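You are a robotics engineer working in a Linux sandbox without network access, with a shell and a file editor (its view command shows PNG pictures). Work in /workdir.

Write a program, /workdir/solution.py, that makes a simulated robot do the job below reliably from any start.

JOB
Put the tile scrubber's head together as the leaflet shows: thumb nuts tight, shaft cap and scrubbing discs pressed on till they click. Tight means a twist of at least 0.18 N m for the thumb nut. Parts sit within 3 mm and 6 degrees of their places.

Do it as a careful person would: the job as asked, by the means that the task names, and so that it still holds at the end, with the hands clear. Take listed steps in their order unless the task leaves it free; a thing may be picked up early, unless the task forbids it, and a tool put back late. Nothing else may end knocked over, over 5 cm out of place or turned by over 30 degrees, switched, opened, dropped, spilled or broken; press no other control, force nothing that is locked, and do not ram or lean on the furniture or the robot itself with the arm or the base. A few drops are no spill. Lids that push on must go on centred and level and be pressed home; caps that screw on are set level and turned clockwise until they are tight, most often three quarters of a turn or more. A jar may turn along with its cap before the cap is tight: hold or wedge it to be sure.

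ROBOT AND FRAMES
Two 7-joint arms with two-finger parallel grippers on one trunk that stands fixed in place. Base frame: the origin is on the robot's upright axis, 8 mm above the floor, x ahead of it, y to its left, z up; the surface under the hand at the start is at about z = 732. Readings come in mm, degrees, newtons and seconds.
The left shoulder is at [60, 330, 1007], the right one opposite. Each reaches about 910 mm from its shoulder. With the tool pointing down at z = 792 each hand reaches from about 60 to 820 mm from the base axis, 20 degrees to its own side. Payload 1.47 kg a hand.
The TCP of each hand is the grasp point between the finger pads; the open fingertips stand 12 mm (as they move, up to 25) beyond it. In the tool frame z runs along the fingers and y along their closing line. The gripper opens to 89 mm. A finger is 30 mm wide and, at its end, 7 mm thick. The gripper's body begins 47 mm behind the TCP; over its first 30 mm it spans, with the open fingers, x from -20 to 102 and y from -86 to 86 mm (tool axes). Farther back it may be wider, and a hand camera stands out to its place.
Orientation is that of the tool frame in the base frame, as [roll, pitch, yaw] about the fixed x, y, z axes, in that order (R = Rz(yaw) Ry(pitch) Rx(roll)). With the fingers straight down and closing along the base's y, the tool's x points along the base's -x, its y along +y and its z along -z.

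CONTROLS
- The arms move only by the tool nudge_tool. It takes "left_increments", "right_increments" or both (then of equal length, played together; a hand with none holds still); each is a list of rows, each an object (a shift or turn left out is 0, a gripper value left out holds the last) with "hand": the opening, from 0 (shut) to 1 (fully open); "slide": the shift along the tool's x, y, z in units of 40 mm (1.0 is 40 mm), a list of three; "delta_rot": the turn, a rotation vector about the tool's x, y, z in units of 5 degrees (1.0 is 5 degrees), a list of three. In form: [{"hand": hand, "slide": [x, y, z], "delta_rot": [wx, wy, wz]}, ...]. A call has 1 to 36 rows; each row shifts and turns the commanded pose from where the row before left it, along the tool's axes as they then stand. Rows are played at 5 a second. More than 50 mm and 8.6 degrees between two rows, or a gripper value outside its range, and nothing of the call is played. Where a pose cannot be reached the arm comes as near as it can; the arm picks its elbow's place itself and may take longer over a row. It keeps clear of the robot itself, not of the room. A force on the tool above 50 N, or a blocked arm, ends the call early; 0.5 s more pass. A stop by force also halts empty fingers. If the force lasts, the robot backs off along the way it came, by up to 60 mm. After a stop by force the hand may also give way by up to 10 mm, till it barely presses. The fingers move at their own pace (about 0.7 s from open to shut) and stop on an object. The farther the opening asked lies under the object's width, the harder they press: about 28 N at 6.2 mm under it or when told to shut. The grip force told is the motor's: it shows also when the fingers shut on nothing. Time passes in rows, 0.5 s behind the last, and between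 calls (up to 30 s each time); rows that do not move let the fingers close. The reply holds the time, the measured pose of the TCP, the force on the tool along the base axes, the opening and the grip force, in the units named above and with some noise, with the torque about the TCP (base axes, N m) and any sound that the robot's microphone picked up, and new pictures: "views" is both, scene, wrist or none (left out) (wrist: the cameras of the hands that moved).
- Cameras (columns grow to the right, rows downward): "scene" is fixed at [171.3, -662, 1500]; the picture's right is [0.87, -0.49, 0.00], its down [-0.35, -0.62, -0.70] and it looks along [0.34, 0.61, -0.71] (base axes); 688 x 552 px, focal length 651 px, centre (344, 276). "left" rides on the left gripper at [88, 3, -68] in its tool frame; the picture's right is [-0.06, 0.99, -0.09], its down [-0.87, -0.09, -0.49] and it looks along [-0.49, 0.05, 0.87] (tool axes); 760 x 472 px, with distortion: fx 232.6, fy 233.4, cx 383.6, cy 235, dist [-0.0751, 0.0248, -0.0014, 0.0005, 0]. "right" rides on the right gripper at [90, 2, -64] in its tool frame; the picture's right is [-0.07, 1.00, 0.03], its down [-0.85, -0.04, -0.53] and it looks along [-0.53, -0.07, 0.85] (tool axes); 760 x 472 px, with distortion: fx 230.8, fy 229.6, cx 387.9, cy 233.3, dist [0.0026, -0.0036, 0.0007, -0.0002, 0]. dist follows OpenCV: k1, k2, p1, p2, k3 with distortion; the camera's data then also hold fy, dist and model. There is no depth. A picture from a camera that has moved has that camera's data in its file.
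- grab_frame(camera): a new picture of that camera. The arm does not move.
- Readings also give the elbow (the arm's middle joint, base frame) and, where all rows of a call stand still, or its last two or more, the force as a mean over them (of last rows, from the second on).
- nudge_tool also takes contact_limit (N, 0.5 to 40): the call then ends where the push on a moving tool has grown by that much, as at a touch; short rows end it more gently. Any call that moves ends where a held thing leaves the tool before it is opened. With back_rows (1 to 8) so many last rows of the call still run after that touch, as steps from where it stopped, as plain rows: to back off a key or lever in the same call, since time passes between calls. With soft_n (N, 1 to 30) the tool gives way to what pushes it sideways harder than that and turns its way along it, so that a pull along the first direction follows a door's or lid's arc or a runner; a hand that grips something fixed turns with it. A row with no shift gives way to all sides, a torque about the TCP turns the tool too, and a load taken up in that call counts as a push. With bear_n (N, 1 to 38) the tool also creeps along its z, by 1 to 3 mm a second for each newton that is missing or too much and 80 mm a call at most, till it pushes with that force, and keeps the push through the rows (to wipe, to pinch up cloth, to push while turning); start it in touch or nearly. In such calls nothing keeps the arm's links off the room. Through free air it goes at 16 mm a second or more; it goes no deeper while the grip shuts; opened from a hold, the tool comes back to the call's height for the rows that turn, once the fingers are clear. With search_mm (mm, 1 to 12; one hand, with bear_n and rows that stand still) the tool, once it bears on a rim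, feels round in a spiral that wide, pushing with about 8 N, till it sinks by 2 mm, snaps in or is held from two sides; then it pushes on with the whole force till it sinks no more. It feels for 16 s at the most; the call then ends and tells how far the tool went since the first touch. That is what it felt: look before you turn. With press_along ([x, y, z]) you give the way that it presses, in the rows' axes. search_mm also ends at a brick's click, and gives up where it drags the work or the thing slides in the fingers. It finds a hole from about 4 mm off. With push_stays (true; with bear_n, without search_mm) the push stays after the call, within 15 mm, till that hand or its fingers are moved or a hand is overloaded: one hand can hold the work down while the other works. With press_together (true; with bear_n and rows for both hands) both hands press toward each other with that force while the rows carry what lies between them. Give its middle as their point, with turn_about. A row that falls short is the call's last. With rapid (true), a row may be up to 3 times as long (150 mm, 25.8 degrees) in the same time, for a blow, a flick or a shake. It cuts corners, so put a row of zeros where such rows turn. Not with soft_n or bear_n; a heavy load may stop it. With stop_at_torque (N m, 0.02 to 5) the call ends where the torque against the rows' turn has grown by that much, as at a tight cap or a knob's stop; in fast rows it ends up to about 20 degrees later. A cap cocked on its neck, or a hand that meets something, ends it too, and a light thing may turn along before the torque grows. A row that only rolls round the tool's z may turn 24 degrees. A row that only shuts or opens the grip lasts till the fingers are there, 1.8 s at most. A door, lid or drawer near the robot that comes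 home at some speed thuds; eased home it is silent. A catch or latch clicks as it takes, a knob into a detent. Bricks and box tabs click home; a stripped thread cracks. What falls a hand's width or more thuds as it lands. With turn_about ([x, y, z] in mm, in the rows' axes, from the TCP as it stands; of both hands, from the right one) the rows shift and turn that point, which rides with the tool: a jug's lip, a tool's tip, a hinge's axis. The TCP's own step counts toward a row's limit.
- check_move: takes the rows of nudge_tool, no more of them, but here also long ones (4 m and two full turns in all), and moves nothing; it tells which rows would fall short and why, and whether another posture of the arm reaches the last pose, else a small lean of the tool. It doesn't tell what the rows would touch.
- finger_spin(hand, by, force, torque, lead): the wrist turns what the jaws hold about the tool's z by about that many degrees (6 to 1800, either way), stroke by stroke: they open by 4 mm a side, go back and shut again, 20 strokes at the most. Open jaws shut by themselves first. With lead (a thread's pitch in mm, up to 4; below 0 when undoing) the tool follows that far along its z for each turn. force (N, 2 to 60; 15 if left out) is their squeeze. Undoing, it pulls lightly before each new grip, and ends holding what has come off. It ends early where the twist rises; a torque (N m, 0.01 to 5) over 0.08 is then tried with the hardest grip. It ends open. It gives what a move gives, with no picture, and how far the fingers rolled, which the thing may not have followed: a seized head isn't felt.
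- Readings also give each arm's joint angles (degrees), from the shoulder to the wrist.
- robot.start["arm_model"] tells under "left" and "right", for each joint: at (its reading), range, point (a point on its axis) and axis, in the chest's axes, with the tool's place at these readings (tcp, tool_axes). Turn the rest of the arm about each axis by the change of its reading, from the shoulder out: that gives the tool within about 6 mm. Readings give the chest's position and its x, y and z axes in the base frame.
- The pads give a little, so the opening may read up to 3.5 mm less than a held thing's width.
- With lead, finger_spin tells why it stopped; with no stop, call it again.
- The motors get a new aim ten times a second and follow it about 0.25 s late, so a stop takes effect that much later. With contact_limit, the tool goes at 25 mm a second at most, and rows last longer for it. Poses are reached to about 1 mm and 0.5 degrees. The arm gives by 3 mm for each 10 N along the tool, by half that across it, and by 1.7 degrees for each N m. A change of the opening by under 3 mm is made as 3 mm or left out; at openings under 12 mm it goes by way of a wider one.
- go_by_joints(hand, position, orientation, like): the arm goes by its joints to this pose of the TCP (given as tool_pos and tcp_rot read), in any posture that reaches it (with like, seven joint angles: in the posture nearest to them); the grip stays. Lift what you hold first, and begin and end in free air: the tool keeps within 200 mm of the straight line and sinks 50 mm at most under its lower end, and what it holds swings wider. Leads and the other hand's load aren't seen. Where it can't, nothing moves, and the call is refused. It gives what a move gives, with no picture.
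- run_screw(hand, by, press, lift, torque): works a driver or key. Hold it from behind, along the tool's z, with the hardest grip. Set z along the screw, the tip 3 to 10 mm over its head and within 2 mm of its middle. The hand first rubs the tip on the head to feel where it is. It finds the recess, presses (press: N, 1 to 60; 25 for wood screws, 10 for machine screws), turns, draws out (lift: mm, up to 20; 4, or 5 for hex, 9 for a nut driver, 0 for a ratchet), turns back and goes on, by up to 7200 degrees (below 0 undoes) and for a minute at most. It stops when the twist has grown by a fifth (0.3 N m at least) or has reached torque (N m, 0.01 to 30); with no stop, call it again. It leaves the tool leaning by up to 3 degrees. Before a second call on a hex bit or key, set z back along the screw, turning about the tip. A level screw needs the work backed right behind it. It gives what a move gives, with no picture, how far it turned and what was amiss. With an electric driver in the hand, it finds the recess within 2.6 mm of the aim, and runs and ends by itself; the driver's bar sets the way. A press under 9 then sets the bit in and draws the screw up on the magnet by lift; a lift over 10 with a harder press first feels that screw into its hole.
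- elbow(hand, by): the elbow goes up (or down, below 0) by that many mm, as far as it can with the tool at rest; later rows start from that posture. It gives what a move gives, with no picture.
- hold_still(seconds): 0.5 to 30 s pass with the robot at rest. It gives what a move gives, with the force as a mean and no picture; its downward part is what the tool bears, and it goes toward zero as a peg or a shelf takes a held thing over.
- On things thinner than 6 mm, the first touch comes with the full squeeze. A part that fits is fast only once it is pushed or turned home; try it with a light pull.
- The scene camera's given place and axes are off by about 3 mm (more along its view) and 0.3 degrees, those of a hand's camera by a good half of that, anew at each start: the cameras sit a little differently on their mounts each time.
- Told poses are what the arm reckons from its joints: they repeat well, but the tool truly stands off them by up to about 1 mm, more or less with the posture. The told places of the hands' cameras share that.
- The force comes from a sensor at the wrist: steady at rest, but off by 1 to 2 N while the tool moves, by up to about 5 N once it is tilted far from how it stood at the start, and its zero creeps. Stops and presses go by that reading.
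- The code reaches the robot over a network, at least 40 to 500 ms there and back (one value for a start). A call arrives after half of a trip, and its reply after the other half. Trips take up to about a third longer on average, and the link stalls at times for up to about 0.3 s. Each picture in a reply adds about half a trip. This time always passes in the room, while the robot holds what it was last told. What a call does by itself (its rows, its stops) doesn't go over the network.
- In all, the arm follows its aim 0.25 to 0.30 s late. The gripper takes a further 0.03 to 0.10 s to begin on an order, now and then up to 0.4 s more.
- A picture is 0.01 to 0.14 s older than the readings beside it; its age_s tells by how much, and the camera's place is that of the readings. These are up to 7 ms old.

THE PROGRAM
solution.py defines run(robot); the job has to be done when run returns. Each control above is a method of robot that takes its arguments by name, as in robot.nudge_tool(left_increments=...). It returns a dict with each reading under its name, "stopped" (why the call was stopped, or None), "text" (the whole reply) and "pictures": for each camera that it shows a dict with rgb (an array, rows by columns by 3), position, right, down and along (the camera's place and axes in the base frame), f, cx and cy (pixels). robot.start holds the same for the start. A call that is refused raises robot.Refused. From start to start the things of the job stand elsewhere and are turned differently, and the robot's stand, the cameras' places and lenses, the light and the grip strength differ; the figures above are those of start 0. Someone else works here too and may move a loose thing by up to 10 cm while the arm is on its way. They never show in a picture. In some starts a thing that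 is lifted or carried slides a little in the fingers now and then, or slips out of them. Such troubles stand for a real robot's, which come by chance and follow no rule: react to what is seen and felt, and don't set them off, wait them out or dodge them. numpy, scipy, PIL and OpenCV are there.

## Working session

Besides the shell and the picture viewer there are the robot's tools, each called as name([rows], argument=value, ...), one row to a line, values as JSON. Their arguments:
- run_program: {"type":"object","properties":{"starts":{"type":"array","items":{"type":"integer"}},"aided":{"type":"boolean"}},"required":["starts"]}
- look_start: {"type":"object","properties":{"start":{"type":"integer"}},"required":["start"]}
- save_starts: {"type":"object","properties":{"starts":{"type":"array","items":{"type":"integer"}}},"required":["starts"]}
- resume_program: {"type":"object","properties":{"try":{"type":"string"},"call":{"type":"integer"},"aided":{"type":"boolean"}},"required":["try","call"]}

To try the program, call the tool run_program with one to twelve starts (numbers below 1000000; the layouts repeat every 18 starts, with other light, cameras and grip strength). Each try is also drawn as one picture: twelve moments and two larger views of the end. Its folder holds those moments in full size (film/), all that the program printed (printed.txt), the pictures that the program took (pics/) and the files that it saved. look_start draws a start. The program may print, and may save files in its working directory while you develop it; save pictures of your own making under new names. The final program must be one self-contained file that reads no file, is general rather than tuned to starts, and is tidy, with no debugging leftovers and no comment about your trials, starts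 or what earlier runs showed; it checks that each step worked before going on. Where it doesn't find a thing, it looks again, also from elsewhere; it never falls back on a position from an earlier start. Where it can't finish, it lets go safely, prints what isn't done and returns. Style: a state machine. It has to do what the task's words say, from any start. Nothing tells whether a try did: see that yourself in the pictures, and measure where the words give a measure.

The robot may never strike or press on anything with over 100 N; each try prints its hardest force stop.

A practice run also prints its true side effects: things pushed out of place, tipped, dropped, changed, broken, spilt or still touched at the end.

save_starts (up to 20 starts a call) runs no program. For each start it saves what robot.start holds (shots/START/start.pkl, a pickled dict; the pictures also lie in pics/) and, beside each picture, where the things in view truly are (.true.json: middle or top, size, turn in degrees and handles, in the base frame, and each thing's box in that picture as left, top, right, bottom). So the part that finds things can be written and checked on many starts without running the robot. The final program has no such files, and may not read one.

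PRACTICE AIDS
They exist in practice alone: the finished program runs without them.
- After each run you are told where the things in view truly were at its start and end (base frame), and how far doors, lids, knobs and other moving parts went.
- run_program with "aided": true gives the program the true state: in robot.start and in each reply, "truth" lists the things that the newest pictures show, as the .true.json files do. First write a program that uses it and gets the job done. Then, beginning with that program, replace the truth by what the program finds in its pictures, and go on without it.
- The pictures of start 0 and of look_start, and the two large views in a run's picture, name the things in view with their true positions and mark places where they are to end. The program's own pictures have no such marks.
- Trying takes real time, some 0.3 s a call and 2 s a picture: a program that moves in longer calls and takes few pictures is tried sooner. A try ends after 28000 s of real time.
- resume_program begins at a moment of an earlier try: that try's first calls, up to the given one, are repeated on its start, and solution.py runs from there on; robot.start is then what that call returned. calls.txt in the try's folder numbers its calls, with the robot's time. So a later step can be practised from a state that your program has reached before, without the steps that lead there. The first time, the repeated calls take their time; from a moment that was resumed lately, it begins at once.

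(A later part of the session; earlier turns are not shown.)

```bash
cd /workdir && wc -l src/*.py && cat src/g_plan.py
```

```text
  100 src/a_head.py
  145 src/b_shapes.py
  130 src/c_view.py
   81 src/d_fit.py
   32 src/e_find.py
  336 src/e_scene.py
  166 src/f_arm.py
  180 src/g_plan.py
  528 src/h_job.py
 1698 total


# ---------------------------------------------------------------------------------------------
# Planning: where the hand fits
# ---------------------------------------------------------------------------------------------

LEAFLET_FOOT, LEAFLET_SLOPE = 165.0, 0.4
PITCH_RANGE = (-20.0, 62.0)
IMPOSSIBLE = 1000.0
CAMERA = np.array([90.0, 0.0, -70.0])
HEADINGS = np.arange(0, 360, 15.0)


@lru_cache(maxsize=64)
def hand_points(opening):
    """Points on the fingers, the camera and the wrist, in the tool's frame."""
    profile = [(0, 0), (0, 7), (17, 12.5), (33, 12.5), (44, 29), (55, 45), (75, 45)]
    fingers = [(x, side * (opening / 2 + out), tip_reach(opening) - back)
               for back, out in profile for x in np.linspace(-15, 15, 5) for side in (1, -1)]
    fingers += [(x, side * (opening / 2 + out), tip_reach(opening) - back)
                for back, out, x, side in itertools.product((4, 8, 12, 22, 27), (0, 8), (-15, 15), (1, -1))]
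    body = list(itertools.product((-20, 40, 70, 90, 108), (-22, 0, 22), (-50, -95)))
    return np.vstack([fingers, body, *(circle(55, z, count=12)[0] for z in (-130, -200, -300))])


def reach_cost(arm, tool):
    stretch = arm.stretch(tool)
    to_other_hand = level_distance(tool.place([0, 0, -100]), arm.rest * [1, -1, 1])
    if stretch > FULL_STRETCH or stretch < 115 or to_other_hand < 240:
        return IMPOSSIBLE
    return max(0, stretch - 600, (230 - stretch) / 3) / 20 + stretch / 1000


def hand_cost(bench, obstacles, arm, tool, opening):
    """How awkward the hand is here: for its reach, its wrist, the things round it and the leaflet behind."""
    points = tool.place(hand_points(opening))
    behind, _, height = bench.board.local(points).T
    over_ground = np.minimum(np.maximum(bench.beyond_board(points), 3 * height), 3 * (height + BOARD_THICKNESS))
    gap = min(gap_to(obstacles, points), over_ground.min())
    trespass = max(0, np.max(behind - LEAFLET_FOOT - LEAFLET_SLOPE * height))
    wrist = abs(arm.wrist_angle(tool))
    if gap < 0.5 or wrist > 166:
        return IMPOSSIBLE
    reach = max(reach_cost(arm, tool.shifted(-back * tool.axis)) for back in (0, 50))
    return reach + 12 / min(gap, 12) + (trespass / 8) ** 2 + max(0, wrist - 100) / 100


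@dataclass
class Grasp:
    tool: Pose      # in the part's frame
    width: float
    opening: float
    pitch: float    # of the hand, when the part is upright
    square: bool    # the grip in which the part can be fitted

    def stand_off(self, part):
        """The hand's pose just before the fingers pass the part."""
        tool = part.pose @ self.tool
        return tool.shifted((tool.local(part.hull)[:, 2].min() - tip_reach(self.width) - 8) * tool.axis)


def grasps_of(part, square):
    """Grasps with their costs: only the square ones, or all in which the pads meet one cylinder alone."""
    kind, hull = part.kind, part.kind.shape.hull
    if square:
        height = kind.tip_height + tip_reach(kind.width)
        for heading, (play, cost) in itertools.product(HEADINGS, ((16, 0), (8, 1))):
            yield cost, Grasp(tool_pose(UP * height, heading), kind.width, kind.width + play, 0.0, True)
        return
    downhill = bearing(part.pose.R[2]) if part.pose.tilt > 7 else 0
    pitches = (0, -20, 15, 30, 45, 60, 70, 80, 90, 100, 110, -45, -70, -90, -120, 135, 148, 160, 170, 180)
    waists = [(radius, (foot + top) / 2) for _, _, radius, foot, top in kind.shape.solids if radius < 35]
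    waists += [(radius, top - 1.5) for _, _, radius, foot, top in kind.shape.smooth if top - foot > 15]
    for heading, pitch in itertools.product(HEADINGS + downhill, pitches):
        hand = pitched(np.zeros(3), heading, pitch)
        across, along = (part.pose.R @ hand.R)[2, 1:]
        if along > -0.46 or abs(across) > 0.42:
            continue
        askew = abs(pitch - np.clip(pitch, *PITCH_RANGE))
        cost = abs(pitch) / 60 + 3 * (1 + along) + 5 * abs(across) + min((askew / 14) ** 2, 12 + askew / 30)
        for (radius, height), aside, depth in itertools.product(waists, (0, 4, -4, 7, -7, 11, -11), (8, 5, 3, 1.5, -1)):
            tip = tip_reach(2 * radius)
            tool = hand.shifted(UP * height - hand.place([aside, 0, tip - depth]))
            x, y, z = tool.local(hull).T
            if not np.any((np.abs(x) < 16) & (np.abs(y) > radius + 0.5) & (z < tip + 1)):
                for play in (12, 6, 3):
                    yield (cost + (aside / 7) ** 2 + 9 / (depth + 2) + 12 / play,
                           Grasp(tool, 2 * radius, 2 * radius + play, pitch, False))
    if abs(part.pose.tilt - 90) < 25 and kind.shape.radius < 20:
        length = kind.shape.height
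        for swing, side, aside, past in itertools.product((0, 20, -20), (1, -1), (0, 6, -6, 11, -11), (3, -2)):
            along = -toward(downhill + swing)
            hand = Pose(kind.shape.middle, np.array([np.cross(side * UP, along), side * UP, along]).T)
            tool = Pose(hand.place([aside, 0, past - tip_reach(length)]), hand.R)
            yield 22 + (aside / 7) ** 2 - past / 3, Grasp(tool, length, length + 8, 0.0, False)


def ranked_grasps(bench, arms, part, square, failed):
    """Possible pairs of arm and grasp, the best first. Hand poses like the failed ones rank low."""
    obstacles, options = bench.obstacles(apart_from=[part]), []
    obstacles = obstacles[level_distance(obstacles, part.middle) - obstacles[:, 2] < 130]
    for (cost, grasp), arm in itertools.product(grasps_of(part, square), arms):
        tool = part.pose @ grasp.tool
        cost += hand_cost(bench, obstacles, arm, tool, grasp.opening)
        if cost < IMPOSSIBLE:
            hidden = gap_to(obstacles, np.linspace(part.middle, tool.place(CAMERA), 40)[:20]) < 0
            takes_more = gap_to(obstacles, tool.place(hand_points(grasp.width - 6))) < 0
            alike = sum(abs(tool.R[:, 1] @ pose.R[:, 1]) > 0.8 for pose in failed)
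            same = sum(norm(tool.local(pose.p)[:2]) < 2.5 and tool.axis @ pose.axis > 0.99 for pose in failed)
            options.append((cost + 2 * hidden + 10 * takes_more + 5 * alike + 4 * same, arm, grasp))
    note("grasp costs", np.sort([o[0] for o in options])[:3])  #D
    return [option[1:] for option in sorted(options, key=lambda o: o[0])]


def carry_cost(bench, arm, *places):
    return sum(reach_cost(arm, tool_pose(at_height(p, bench.housing.p[2] + 105), 0)) for p in places)


def ranked_set_downs(bench, arms, arm, part, grasp, place):
    """Poses of the hand that stand its part on a free spot from where an arm can take it to its place."""
    obstacles, radius = bench.obstacles(), part.kind.shape.radius
    spots = bench.cells(20, -min(radius + 35, 70)).reshape(-1, 3)
    room = gap_to(obstacles + [0, 0, 0, 100], spots[:, None]) - radius
    costs = np.where(room > 3, 120 / np.clip(room, 3, 70), IMPOSSIBLE) + level_distance(spots, part.middle) / 300
    costs += [carry_cost(bench, arm, spot) + min(carry_cost(bench, a, spot, place) for a in arms) for spot in spots]
    middle = grasp.tool.local(part.kind.shape.middle)
    lowest = np.vstack([grasp.tool.local(part.kind.shape.hull), hand_points(grasp.width) + UP])
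    options = []
    pitches = {np.clip(grasp.pitch, PITCH_RANGE[0] - more, PITCH_RANGE[1] + more) for more in (0, 13)}
    for k, heading, pitch in itertools.product(np.argsort(costs)[:20], HEADINGS, pitches):
        hand = pitched(np.zeros(3), heading, pitch)
        tool = hand.shifted(spots[k] - at_height(hand.place(middle), hand.place(lowest)[:, 2].min()))
        straight_wrist = abs(grasp.pitch) * abs(abs(arm.wrist_angle(tool)) - 70) / 3000
        options.append((costs[k] + straight_wrist + max(abs(grasp.pitch - pitch), 15) / 4 + abs(pitch) / 20
                        + hand_cost(bench, obstacles, arm, tool.shifted(3 * UP), grasp.opening), tool))
    note("set down costs", np.sort([o[0] for o in options])[:3])  #D
    return [tool for cost, tool in sorted(options, key=lambda o: o[0]) if cost < IMPOSSIBLE]


def next_pairing(bench, arms, parts, places):
    """The part to take next and its place, such that few parts have to change hands."""
    def cost(pair):
        part, place = pair
        return min(8, *(carry_cost(bench, arm, part.middle, place) for arm in arms)) - part.score

    plans = [list(zip(parts, order)) for order in itertools.permutations(places)]
    return min(min(plans, key=lambda plan: sum(map(cost, plan))), key=cost)


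def route(bench, arm, goal):
    """Up, across and down. Near the leaflet the hand draws back before it turns."""
    ends = [arm.within_reach(Pose(at_height(pose.p, max(pose.p[2], bench.housing.p[2] + bench.travel_height)),
                                  pose.R)) for pose in (arm.aim, goal)]
    turning = norm(turn_vector(goal.R @ arm.aim.R.T)) > 20
    back = [pose.shifted(min(0, 90 - bench.board.local(pose.p)[0]) * bench.board.R[:, 0]) for pose in ends if turning]
    poses = [arm.aim]
    for pose in (ends[0], *back, ends[1], goal):
        if norm(pose.p - poses[-1].p) > 2 or norm(turn_vector(pose.R @ poses[-1].R.T)) > 1:
            poses.append(pose)
    return poses[1:] or [goal]


def low_route(bench, arm, goal, load):
    """The way for a hand that carries these points.

    It climbs only as far as the things in its way require, with room for the load to slide down to the fingertips.
    """
    points = np.vstack([hand_points(arm.opening), load])
    room = np.clip(tip_reach(arm.opening) - load[:, 2].min() + 3, 8, 30)
    track = arm.way([Pose(at_height(pose.p, arm.aim.p[2]), pose.R) for pose in route(bench, arm, goal)], stride=22)
    ground = [0, 0, np.inf, bench.housing.p[2] + bench.carry_height]
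    obstacles = np.vstack([bench.obstacles() + [0, 0, 10, room], ground])
    lifts = []
    for pose in track:
        placed = pose.place(points)
        near = level_distance(placed[:, None], obstacles) < obstacles[:, 2]
        lifts.append(max(0, np.max((obstacles[:, 3] - placed[:, 2:])[near])))
    lifts = np.maximum.accumulate([*lifts, goal.p[2] - arm.aim.p[2]])[1:]
    lifts = [np.max(lifts[k:] - 20 * np.arange(len(lifts) - k)) for k in range(len(lifts))]
    return [arm.within_reach(pose.shifted(lift * UP)) for pose, lift in zip(track, lifts)] + [goal]
```

```bash
cd /workdir && sed -n 1,420p src/h_job.py
```

```text
# ---------------------------------------------------------------------------------------------
# The job, as a state machine: each state is a method that returns the next one
# ---------------------------------------------------------------------------------------------

TIGHT = 0.27                                # N m, safely over the 0.18 that the job asks for
THREAD_PITCH = 1.0
SEAT_TOLERANCE = 3.0
PRESS_FORCES = (12, 20, 26, 32, 38, 38)     # N, in turn until the part clicks
TRIES_PER_PART = 14
FASTENED = (CAP, NUT, DISC)


def with_spins(kind, poses):
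    """These guesses, each in several spins; only the cover's spin is known well enough."""
    return [guess for pose in poses for guess in spun(kind.shape, pose, 1 if kind is COVER else 3)]


class Job:
    """locate > survey > choose > approach > pick > align > insert > fasten > record > choose ... > finish

    fasten leads to press, screw or verify. A part that has fallen over is measured by inspect; set_down
    stands it up again, or passes it to the other hand. Any trouble leads to recover, and a lost part to retrieve.
    """

    def __init__(self, robot):
        self.robot = robot
        self.arms = [Arm(robot, "right"), Arm(robot, "left")]
        self.bench = None
        self.part = self.place = self.grasp = self.view_from_above = None
        self.held = None        # the part's pose in the tool's frame, while it is gripped
        self.failed = []        # poses of the hand in which it did not get hold of the part
        self.tries = self.tries_at_survey = self.silent_presses = 0

    def run(self):
        state = self.locate
        while state:
            note("STATE", state.__name__)  #D
            try:
                state = state()
            except (Trouble, self.robot.Refused, np.linalg.LinAlgError) as trouble:
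                print(f"{state.__name__}: {trouble}")
                note("TROUBLE", str(trouble)[:150])  #D
                self.tries += 1
                state = None if state == self.finish else self.recover
            if state and self.tries >= TRIES_PER_PART:
                state = self.finish

    # Helpers

    @property
    def to_do(self):
        return [kind for kind in LEAFLET_ORDER for _ in (self.bench.free_places(kind) if self.bench else kind.places)]

    @property
    def in_hand(self):
        return self.arm.pose @ self.held

    @property
    def height(self):
        """Of the held part's underside over the board."""
        return self.in_hand.p[2] - self.bench.housing.p[2]

    def level(self, p, height):
        return at_height(p, self.bench.housing.p[2] + height)

    def use(self, arm):
        """Work with this arm from now on; the other one goes out of the way."""
        if arm is not self.arm or arm.contorted:
            self.withdraw()
        self.arm = arm
        if arm.board_level:
            self.bench.move_housing(Pose(at_height(self.bench.housing.p, arm.board_level), self.bench.housing.R))

    def rise(self, more=0.0):
        arm, height = self.arm, self.bench.travel_height + more
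        stages = [arm.within_reach(Pose(self.level(arm.aim.p, h), arm.aim.R)) for h in np.arange(height, 0, -40)[::-1]]
        stages = [pose for pose in stages if pose.p[2] > arm.aim.p[2] + 3]
        if stages:
            arm.move(*stages)

    def withdraw(self):
        if self.bench:
            self.rise(40)
        self.arm.park()

    def travel(self, goal, opening=None):
        self.rise()
        self.arm.go(*route(self.bench, self.arm, goal), opening=opening)

    def travel_over(self, goal, opening=None):
        self.travel(self.arm.within_reach(Pose(self.level(goal.p, self.bench.travel_height), goal.R)), opening)

    def way_with_load(self, goal):
        return low_route(self.bench, self.arm, goal, self.held.place(self.part.kind.shape.hull))

    def carry(self, way):
        """Follow a way with the load. The last step, which leads down, ends early at a touch."""
        self.arm.go(*way[:-1])
        self.arm.move(way[-1], contact_limit=4, stride=5)

    def measure_in_hand(self, view):
        """The held part as this view shows it; it may have slid down in the fingers."""
        kind, expected = self.part.kind, self.in_hand
        fits = [best_fit(kind.shape, with_spins(kind, scattered(expected, 1.5, [-slide])), [view], ON_GROUND)
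                for slide in range(0, 21, 4)]
        return Part(kind, *max(fits, key=lambda f: f[1] - 0.06 * level_distance(f[0].p, expected.p)))

    def lower(self, by, force=4.0, stride=5.0):
        """Go down by so much, or until something is touched."""
        self.arm.shift(-by * UP, contact_limit=force, stride=stride)

    @property
    def slipped(self):
        return abs(self.arm.opening - self.grasp.width) > 4

    def check_grip(self):
        if self.slipped:
            raise Trouble(f"the {self.part.kind.name} is not in the grip as it should be")

    def let_go(self, play=8.0):
        self.arm.set_opening(min(self.arm.opening + play, FULL_OPENING))
        self.held = None

    def look(self):
        view = self.arm.look()
        view.blockers = self.bench.blockers()
        return view

    def look_round(self, near):
        """Close views of this place from several sides."""
        bench = self.bench
        self.use(min(self.arms, key=lambda arm: level_distance(arm.shoulder, near)))
        arm, views = self.arm, []
        heading = bench.board.spin + 90 * arm.side
        for back, aside in ((110, 0), (50, 70), (0, 0), (50, -70)):
            p = bench.board.local(near - back * toward(heading) + aside * toward(heading + 90))
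            p = bench.board.place(np.minimum(p, [LEAFLET_FOOT - 40, np.inf, np.inf]))
            height = 75 if level_distance(near, bench.housing.p) > 270 else bench.travel_height - 15
            pose = arm.within_reach(tool_pose(self.level(p, height), heading))
            if views:
                arm.go(pose)
            else:
                self.travel(pose, opening=60)
            views.append(self.look())
        return views

    # States

    def locate(self):
        """Find the housing, and calibrate each hand's camera on it."""
        views = [View(picture) for picture in self.robot.start["pictures"].values()]
        for arm in self.arms[::-1]:
            arm.park()
        if self.tries:
            views = [View(self.robot.grab_frame(camera="scene")["pictures"]["scene"])]
        rough, share = find_red_ring(views, np.arange(730, 776, 15))
        if share < 0.4:
            raise Trouble("the housing is not in sight")
        self.bench = Bench(rough)
        for arm in self.arms:
            self.use(arm)
            views, arm.mount[:] = [], 0
            for aside, pitch, ahead, height in ((90, 25, -10, 160), (90, -25, -15, 120), (-90, -25, -15, 120),
                                                (-90, 30, 0, 110)):
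                heading = arm.outward(rough.p) + aside * arm.side
                arm.go(arm.within_reach(pitched(rough.p + ahead * toward(heading) + height * UP, heading, pitch)))
                views.append(arm.look())
                if len(views) == 1:
                    rough = find_rim(views[0], rough)
            housing, share = calibrate(views, arm.mount, rough)
            note("calib", arm.name, housing.p, housing.spin, share, arm.mount)  #D
            if share < 0.48:
                raise Trouble("the housing does not look as expected")
            self.bench.housing = self.bench.board = rough = housing
            arm.board_level = housing.p[2]
        return self.survey

    def survey(self):
        """Look over the whole board, and closely at what stays unexplained."""
        bench, views = self.bench, []
        for arm in sorted(self.arms, key=lambda arm: arm is not self.arm):
            self.use(arm)
            for y in (-20, 110, 240, 370):
                pose = pitched(bench.board.place([-15, y * arm.side, 165]), bench.board.spin + 90 * arm.side, 17)
                self.travel(arm.within_reach(pose), FULL_OPENING)
                views.append(self.look())
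        bench.board, _ = fit(MAT, bench.housing, views, ON_GROUND)
        bench.loose, bench.left_from, self.tries_at_survey = [], [], self.tries
        kind = self.to_do[0]
        bench.audit(kind, views)
        doubtful = bench.search(views)
        for near in bench.unexplained(views, 7)[:4]:
            if bench.missing(kind):
                bench.search(self.look_round(near))
        if bench.missing(kind):
            bench.hunt(kind, bench.housing.p, views + self.look_round(bench.housing.p))
        bench.admit(doubtful, views, FAIR_FIT)
        report(self)  #D
        if not any(part.kind is kind for part in bench.loose):
            self.tries += 3
            raise Trouble(f"no {kind.name} is in sight")
        return self.choose

    def choose(self):
        """Settle which part goes where next. One that is on its place already is finished there."""
        if not self.to_do:
            return self.finish
        bench, kind = self.bench, self.to_do[0]
        parts = [part for part in bench.loose if part.kind is kind]
        if not parts or self.tries > self.tries_at_survey + 3:
            return self.survey
        low_enough = kind.pin_top - 3 if kind in FASTENED else kind.seat + SEAT_TOLERANCE
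        for part in parts:
            place = bench.place_under(part)
            if place is not None and part.pose.p[2] - place[2] < low_enough:
                bench.loose.remove(part)
                self.part, self.place = part, bench.housing.local(place)
                return self.fasten
        in_the_way = [part for part in parts if level_distance(part.hull, bench.housing.p).min() < RIM_RADIUS - 2]
        self.part, place = next_pairing(bench, self.arms, in_the_way or parts, bench.free_places(kind))
        self.place = bench.housing.local(place)
        note("PART", kind.name, bench.housing.local(self.part.middle), self.part.pose.tilt, "to", self.place)  #D
        return self.approach if bench.stands_on_board(self.part) and len(self.failed) < 2 else self.inspect

    def retrieve(self):
        """Find the part that was last in the hand."""
        bench, kind, near = self.bench, self.part.kind, self.arm.pose.p
        self.part = None
        bench.hunt(kind, near, self.look_round(near))
        report(self)  #D
        return self.survey if bench.missing(kind) else self.choose

    def inspect(self):
        """Measure a part that does not stand squarely on the board."""
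        bench, part = self.bench, self.part
        views = self.look_round(part.middle)
        bench.loose.remove(part)
        self.part = max(bench.identify(part.kind, part.middle, views, LEANING if part.pose.tilt < 30 else TIPPED),
                        measure(part.kind, scattered(part.pose, 1.5), views, FREE), key=lambda seen: seen.score)
        bench.admit([self.part], views, FAIR_FIT, aloft=True)
        note("inspected", bench.housing.local(self.part.middle), self.part.pose.tilt, self.part.score)  #D
        if self.part not in bench.loose:
            bench.mirages.append(part.middle)
            bench.hunt(part.kind, part.middle, views, GOOD_FIT)
            self.part = None
            raise Trouble(f"the {part.kind.name} is not where it was seen")
        return self.approach

    def approach(self):
        """Choose an arm and a grasp, and check from above that nothing has moved."""
        bench, part = self.bench, self.part
        place = bench.housing.place(self.place)
        through = [arm for arm in self.arms if carry_cost(bench, arm, part.middle, place) < IMPOSSIBLE]
        options = []
        if bench.stands_on_board(part):
            part.pose = standing(self.level(part.pose.p, 0), part.pose.spin)
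            best = sorted(through, key=lambda arm: carry_cost(bench, arm, part.middle, place))[:1]
            options = ranked_grasps(bench, best, part, True, self.failed)
            options = options or ranked_grasps(bench, self.arms, part, True, self.failed)
        for arm, self.grasp in (options or ranked_grasps(bench, self.arms, part, False, self.failed))[:40:2]:
            self.use(arm)
            tool = self.grasp.stand_off(part)
            if arm.can_follow([*route(bench, arm, tool), part.pose @ self.grasp.tool]):
                break
        else:
            raise Trouble(f"no hand can get at the {part.kind.name}")
        note("grasp", arm.name, heading_and_lean(tool), self.grasp.pitch, self.grasp.width, self.grasp.opening, self.grasp.tool.local(part.kind.shape.middle))  #D
        self.travel_over(tool, self.grasp.opening)
        known = list(bench.loose)
        self.view_from_above = self.look()
        bench.refresh(self.view_from_above, part.middle)
        if part not in bench.loose or any(other not in known for other in bench.loose):
            raise Trouble("something has been moved")
        return self.pick

    def pick(self):
        """Measure the part from close by, grip it and lift it."""
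        arm, part, grasp = self.arm, self.part, self.grasp
        if grasp.square:
            part.pose = standing(self.level(part.pose.p, 0), part.pose.spin)
        self.failed.append(grasp.stand_off(part))
        arm.go(grasp.stand_off(part), contact_limit=10, stride=10)
        view = self.look()
        seen = measure(part.kind, scattered(part.pose, 1.5), [view], ON_GROUND)
        note("close", seen.score, seen.pose.p - part.pose.p)  #D
        in_sight = view.sees(part.hull).mean() > 0.6 and (grasp.square or len(self.failed) < 3)
        if in_sight and (seen.score < (FAIR_FIT if grasp.square else GONE) or norm(seen.pose.p - part.pose.p) > 5):
            raise Trouble(f"the {part.kind.name} has moved")
        if in_sight and grasp.square:
            part.pose = measure(part.kind, [seen.pose], [view, self.view_from_above], ON_GROUND).pose
            note("two views", part.pose.p - seen.pose.p, "free", measure(part.kind, [seen.pose], [view, self.view_from_above], LEVEL).pose.p - seen.pose.p)  #D
        tool = part.pose @ grasp.tool
        if not arm.move(tool, contact_limit=5, stride=5) and norm(arm.miss(tool)[:3]) > 2.5:
            raise Trouble("the fingers met something on the way in")
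        arm.set_opening(0)
        self.held = arm.pose.inverse() @ part.pose
        self.held.p[1] -= self.held.place(part.kind.shape.middle)[1]
        note("held", self.held.p)  #D
        self.bench.loose.remove(part)
        self.check_grip()
        comes_up = arm.shift(16 * UP + self.bench.out_from_under(part), stride=8, contact_limit=10)
        self.check_grip()
        if not comes_up:
            arm.move(tool, contact_limit=12, stride=4)
            self.let_go()
            raise Trouble(f"the {part.kind.name} does not come up")
        self.failed = []
        reaches = carry_cost(self.bench, arm, self.bench.housing.place(self.place)) < IMPOSSIBLE
        return self.align if grasp.square and reaches else self.set_down

    def set_down(self):
        """Stand the held part on a free spot, to take it again squarely or with the other hand."""
        bench, arm, kind = self.bench, self.arm, self.part.kind
        self.part.pose = self.in_hand
        options = ranked_set_downs(bench, self.arms, arm, self.part, self.grasp, bench.housing.place(self.place))
        hover = bench.carry_height + 20 * self.slipped
        ways = (self.way_with_load(tool.shifted(hover * UP)) for tool in options[:60:3])
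        way = next(filter(arm.can_follow, ways), None)
        if way is None:
            raise Trouble(f"there is no room to put the {kind.name} down")
        self.carry(way)
        self.lower(hover + 3, force=2.5, stride=2)
        spot = self.level(self.in_hand.place(kind.shape.middle), kind.shape.height / 2)
        self.let_go(4)
        arm.wait(3)     # the fingers serve as chocks till the part has stopped rolling
        arm.set_opening(max(self.grasp.opening, arm.opening + 3))
        arm.go(arm.aim.shifted(12 * UP - 25 * arm.aim.axis), stride=10)
        bench.hunt(kind, spot, self.look_round(spot))
        self.tries += 1
        return self.choose

    def seat_pose(self, height, spin):
        """The hand's pose that holds the part at this height over its place."""
        return standing(self.bench.housing.place(self.place + height * UP), spin) @ self.held.inverse()

    def seat_spins(self):
        """The spins in which the held part goes onto its place."""
        kind = self.part.kind
        if kind is COVER:
            return self.bench.housing.spin + np.arange(0, 360, 120)
        if kind is GEAR:
            axle = self.bench.housing.spin + bearing(self.place)
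            return axle + 10 - (self.bench.fitted[0].pose.spin - axle) * 10 / 18 + np.arange(0, 360, 20)
        return self.in_hand.spin + np.arange(0, 360, 10)

    def align(self):
        """Bring the part over its place, and measure both in one picture."""
        bench, arm, kind = self.bench, self.arm, self.part.kind
        obstacles = bench.obstacles()

        def cost(spin):
            tool = self.seat_pose(kind.seat, spin)
            wanted = 130 if kind is NUT else arm.wrist_angle(arm.pose)
            return hand_cost(bench, obstacles, arm, tool, kind.width + 8) + abs(arm.wrist_angle(tool) - wanted) / 200

        spin = min(self.seat_spins(), key=cost)
        hover = self.seat_pose(kind.pin_top + (25 if kind is DISC else 14), spin)
        self.carry(self.way_with_load(arm.within_reach(hover.shifted(-90 * hover.R[:, 0])) if kind is COVER else hover))
        self.check_grip()
        view, expected = arm.look(), self.in_hand
        seen = self.measure_in_hand(view)
        free = Part(kind, *fit(kind.shape, seen.pose, [view], FREE)); note("inhand", kind.name, seen.score, arm.pose.local(seen.pose.p) - self.held.p, wrap(seen.pose.spin - expected.spin), "free", free.score, arm.pose.local(free.pose.p) - self.held.p, lean_to(free.pose.axis) @ arm.pose.R)  #D
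        if seen.score < FAIR_FIT or norm(seen.pose.p - expected.p) > 2.0 + 0.15 * self.tries:
            return self.set_down
        self.held = arm.pose.inverse() @ seen.pose
        view.clear &= 1 - cv2.dilate(view.footprint([seen.hull]), np.ones((7, 7), np.uint8))
        bench.follow_housing(view)
        if kind is GEAR:
            pinion = bench.fitted[0]
            pinion.pose = measure(PINION, spun(PINION.shape, pinion.pose, 9), [view], SPIN).pose
            note("pinion spin", wrap(pinion.pose.spin, 36))  #D
        spin = min(self.seat_spins(), key=lambda other: abs(wrap(other - self.in_hand.spin)))
        arm.go(self.seat_pose(self.height, spin))
        goal = self.seat_pose(kind.pin_top + 3, spin)
        if not arm.move(goal, contact_limit=5, stride=5) and norm(arm.miss(goal)[:3]) > 2.5:
            raise Trouble(f"something is in the way of the {kind.name}")
        arm.settle(goal)
        note("miss", arm.miss(goal))  #D
        return self.insert

    def insert(self):
        """Lower the part onto its pin, feeling for the hole where it catches."""
        arm, kind = self.arm, self.part.kind
        arm.heard = ""
        spin, twists, searches = self.in_hand.spin, iter((2, -2, 4, -4, 6, -6, 8, -8, 10)), 0
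        for _ in range(12):
            if self.height > kind.pin_top:
                self.lower(self.height - kind.pin_top + 3, stride=2)
            if not arm.stopped or self.height < kind.pin_top - 2.5:
                self.lower(self.height - kind.seat + 2)
            self.check_grip()
            note("height", self.height, arm.miss(self.seat_pose(self.height, spin))[:2])  #D
            if norm(arm.miss(self.seat_pose(self.height, self.in_hand.spin))[:2]) > 5:
                break
            if self.height < (kind.pin_top - 3.5 if kind in FASTENED else kind.seat + 2 + 2 * searches):
                self.part.pose = self.in_hand
                return self.fasten
            if kind is GEAR and abs(self.height - PINION.seat - 12) < 2:
                arm.shift(2 * UP)
                arm.go(self.seat_pose(self.height, spin + next(twists, 0)))
            elif searches < 3:
                searches += 1
                arm.bear(8, search_mm=3)
                note("searched", self.height, arm.miss(self.seat_pose(self.height, spin))[:2])  #D
                arm.stopped = None
            else:
                break
        raise Trouble(f"the {kind.name} does not go on")

    def fasten(self):
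        kind = self.part.kind
        return self.screw if kind is NUT else self.press if kind in FASTENED else self.verify

    def over_part(self, rise):
        """The hand's pose with the fingertips this far over the underside of the part on its place."""
        return tool_pose(self.part.pose.p + (rise + tip_reach(0)) * UP, heading_and_lean(self.arm.aim)[0])
```

```bash
cd /workdir && sed -n 420,530p src/h_job.py; cat src/a_head.py; cat dev/mk
```

```text
    def feel_top(self):
        """Touch the part's top with the shut fingers. Returns how far it stands proud of its seat."""
        arm, kind = self.arm, self.part.kind
        above = self.over_part(kind.shape.height + 6)
        if level_distance(arm.pose.p, above.p) > 8:
            self.travel_over(above)
        arm.go(above, contact_limit=10, stride=10)
        arm.set_opening(0)
        arm.settle(above, tolerance=0.6)
        self.lower(22, force=3, stride=2)
        return self.proud

    @property
    def proud(self):
        kind = self.part.kind
        return self.arm.pose.p[2] - tip_reach(0) - self.bench.housing.p[2] - kind.seat - kind.shape.height

    def press(self):
        """Press the part home with the shut fingers until it clicks."""
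        arm = self.arm
        if self.held:
            self.let_go()
        before = self.feel_top()
        for force in PRESS_FORCES:
            arm.bear(force, soft_n=4)
            if "snap" in arm.heard:
                break
        proud = self.proud
        note("pressed", arm.heard, force, before, proud)  #D
        arm.shift(36 * UP, stride=6)
        self.silent_presses = 0 if "snap" in arm.heard else self.silent_presses + 1
        if self.silent_presses % 3 or abs(proud) > SEAT_TOLERANCE:
            raise Trouble(f"the {self.part.kind.name} did not click home")
        return self.record

    def screw(self):
        """Start the nut under a light push, run it down and tighten it."""
        arm = self.arm
        if not self.held:
            above, around = self.over_part(NUT.shape.height + 4), self.over_part(NUT.tip_height)
            self.travel_over(above, opening=NUT.width + 12)
            arm.move(above, around, contact_limit=4, stride=4)
            arm.set_opening(0)
        self.held = None
        arm.roll(arm.side * arm.joints[6] + 140, rows=14, bear_n=3, stop_at_torque=0.1)
        for _ in range(4):
            arm.call("finger_spin", by=720, lead=THREAD_PITCH, torque=TIGHT)
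            if arm.stopped:
                break
        arm.set_opening(0)
        arm.roll(10, rows=10, stop_at_torque=TIGHT - 0.03)
        holds = "torque" in str(arm.stopped) and abs(arm.opening - NUT.width) < 4
        self.let_go()
        proud = self.feel_top()
        note("screwed", holds, proud)  #D
        if not holds or proud > SEAT_TOLERANCE:
            raise Trouble("the thumb nut is not tight on the cover")
        return self.record

    def verify(self):
        """Let go, and see that the part sits at its place."""
        bench, arm, kind = self.bench, self.arm, self.part.kind
        if self.held:
            self.let_go()
        arm.go(Pose(self.level(self.part.pose.p, 108), arm.aim.R), stride=15)
        arm.set_opening(70)
        view = arm.look()
        bench.follow_housing(view)
        view.blockers = bench.blockers()
        seat = standing(bench.housing.place(self.place + kind.seat * UP), self.part.pose.spin)
        guesses = with_spins(kind, [seat.shifted(up * UP) for up in range(0, 13, 2)])
        self.part.pose, share = best_fit(kind.shape, guesses, [view], ON_PIN)
        note("SEATED", kind.name, share, self.part.pose.p[2] - seat.p[2], 0)  #D
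        if share < FAIR_FIT or not -2 * SEAT_TOLERANCE < self.part.pose.p[2] - seat.p[2] < SEAT_TOLERANCE:
            raise Trouble(f"the {kind.name} is not seen at its place")
        return self.record

    def record(self):
        self.part.pose = standing(self.bench.housing.place(self.place + self.part.kind.seat * UP), self.part.pose.spin)
        self.bench.fitted.append(self.part)
        self.part, self.tries, self.tries_at_survey = None, 0, 0
        return self.choose

    def recover(self):
        """Put down what is still in the hand, or look for what has left it."""
        arm = self.arm
        if not self.bench or not all(arm.board_level for arm in self.arms):
            return self.locate
        if self.held and arm.opening > 5 and self.height > 12:
            return self.set_down
        if self.held:
            self.let_go(12)
        self.rise()
        return self.retrieve if self.part and self.part not in self.bench.loose else self.choose

    def finish(self):
        """Leave with empty hands, and say what is left to do."""
        if self.to_do:
            print("Not fitted:", ", ".join(kind.name for kind in self.to_do))
        if self.held:
            self.arm.shift(-(self.height + BOARD_THICKNESS) * UP, contact_limit=3)
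            self.let_go(12)
        self.withdraw()


def run(robot):
    robot = spy(robot)  #D
    Job(robot).run()
"""Assemble the tile scrubber's head in the order of its leaflet."""
import itertools
from dataclasses import dataclass
from functools import cached_property, lru_cache

import cv2
import numpy as np
from scipy import ndimage
from scipy.spatial.transform import Rotation

UP = np.array([0.0, 0.0, 1.0])


# ---------------------------------------------------------------------------------------------
# Geometry (mm and degrees throughout)
# ---------------------------------------------------------------------------------------------

def turn(vector):
    return Rotation.from_rotvec(vector, degrees=True).as_matrix()


def turn_vector(matrix):
    return Rotation.from_matrix(matrix).as_rotvec(degrees=True)


def wrap(angle, period=360.0):
    return (angle + period / 2) % period - period / 2


def norm(v):
    return np.linalg.norm(v, axis=-1)


def unit(v):
    return v / np.maximum(norm(v), 1e-9)[..., None]


def toward(angle):
    """Level unit vector(s) at this bearing."""
    a = np.radians(angle)
    return np.stack([np.cos(a), np.sin(a), 0 * a], -1)


def bearing(v):
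    return np.degrees(np.arctan2(v[1], v[0]))


def level_distance(a, b):
    return norm(np.asarray(a)[..., :2] - np.asarray(b)[..., :2])


def at_height(p, z):
    return np.array([p[0], p[1], z], float)


def lean_to(axis):
    """Rotation vector of the least turn that takes the vertical to this axis."""
    return toward(bearing(axis) + 90) * np.degrees(np.arccos(np.clip(axis[2], -1, 1)))


class Pose:
    """A frame: its origin p and the matrix R of its axes."""

    def __init__(self, p, R=np.eye(3)):
        self.p, self.R = np.array(p, float), np.array(R, float)

    def place(self, local):
        return np.asarray(local) @ self.R.T + self.p

    def local(self, points):
        return (np.asarray(points) - self.p) @ self.R

    def __matmul__(self, other):
        return Pose(self.place(other.p), self.R @ other.R)

    def inverse(self):
        return Pose(-self.p @ self.R, self.R.T)

    def shifted(self, by):
        return Pose(self.p + by, self.R)

    def changed(self, step):
        """Shifted by step[:3] and turned about its origin by the rotation vector step[3:]."""
        return Pose(self.p + step[:3], turn(step[3:]) @ self.R)

    @property
    def axis(self):
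        return self.R[:, 2]

    @property
    def tilt(self):
        return float(norm(lean_to(self.axis)))

    @property
    def spin(self):
        return bearing(turn(-lean_to(self.axis)) @ self.R[:, 0])


def standing(p, spin=0.0):
    return Pose(p, turn(UP * spin))
#!/bin/bash
# mk            -> dev build;  mk final -> clean build;  mk STATEFILE -> dev build resuming from that state
cd /workdir
if [ "$1" = final ]; then cat src/*.py | grep -v '#D$' > solution.py
else
  cat src/*.py dev/spy.py > solution.py
  [ -n "$EXTRA" ] && cat $EXTRA >> solution.py
  if [ -n "$1" ]; then
    python3 - "$1" <<'P'
import sys
s=open('solution.py').read()
s=s.replace("        state = self.locate\n","        state = restore(self, pickle.loads(%r))\n"%open(sys.argv[1],'rb').read())
open('solution.py','w').write(s)
P
  fi
fi
python3 -c "import solution" && wc -l solution.py
```

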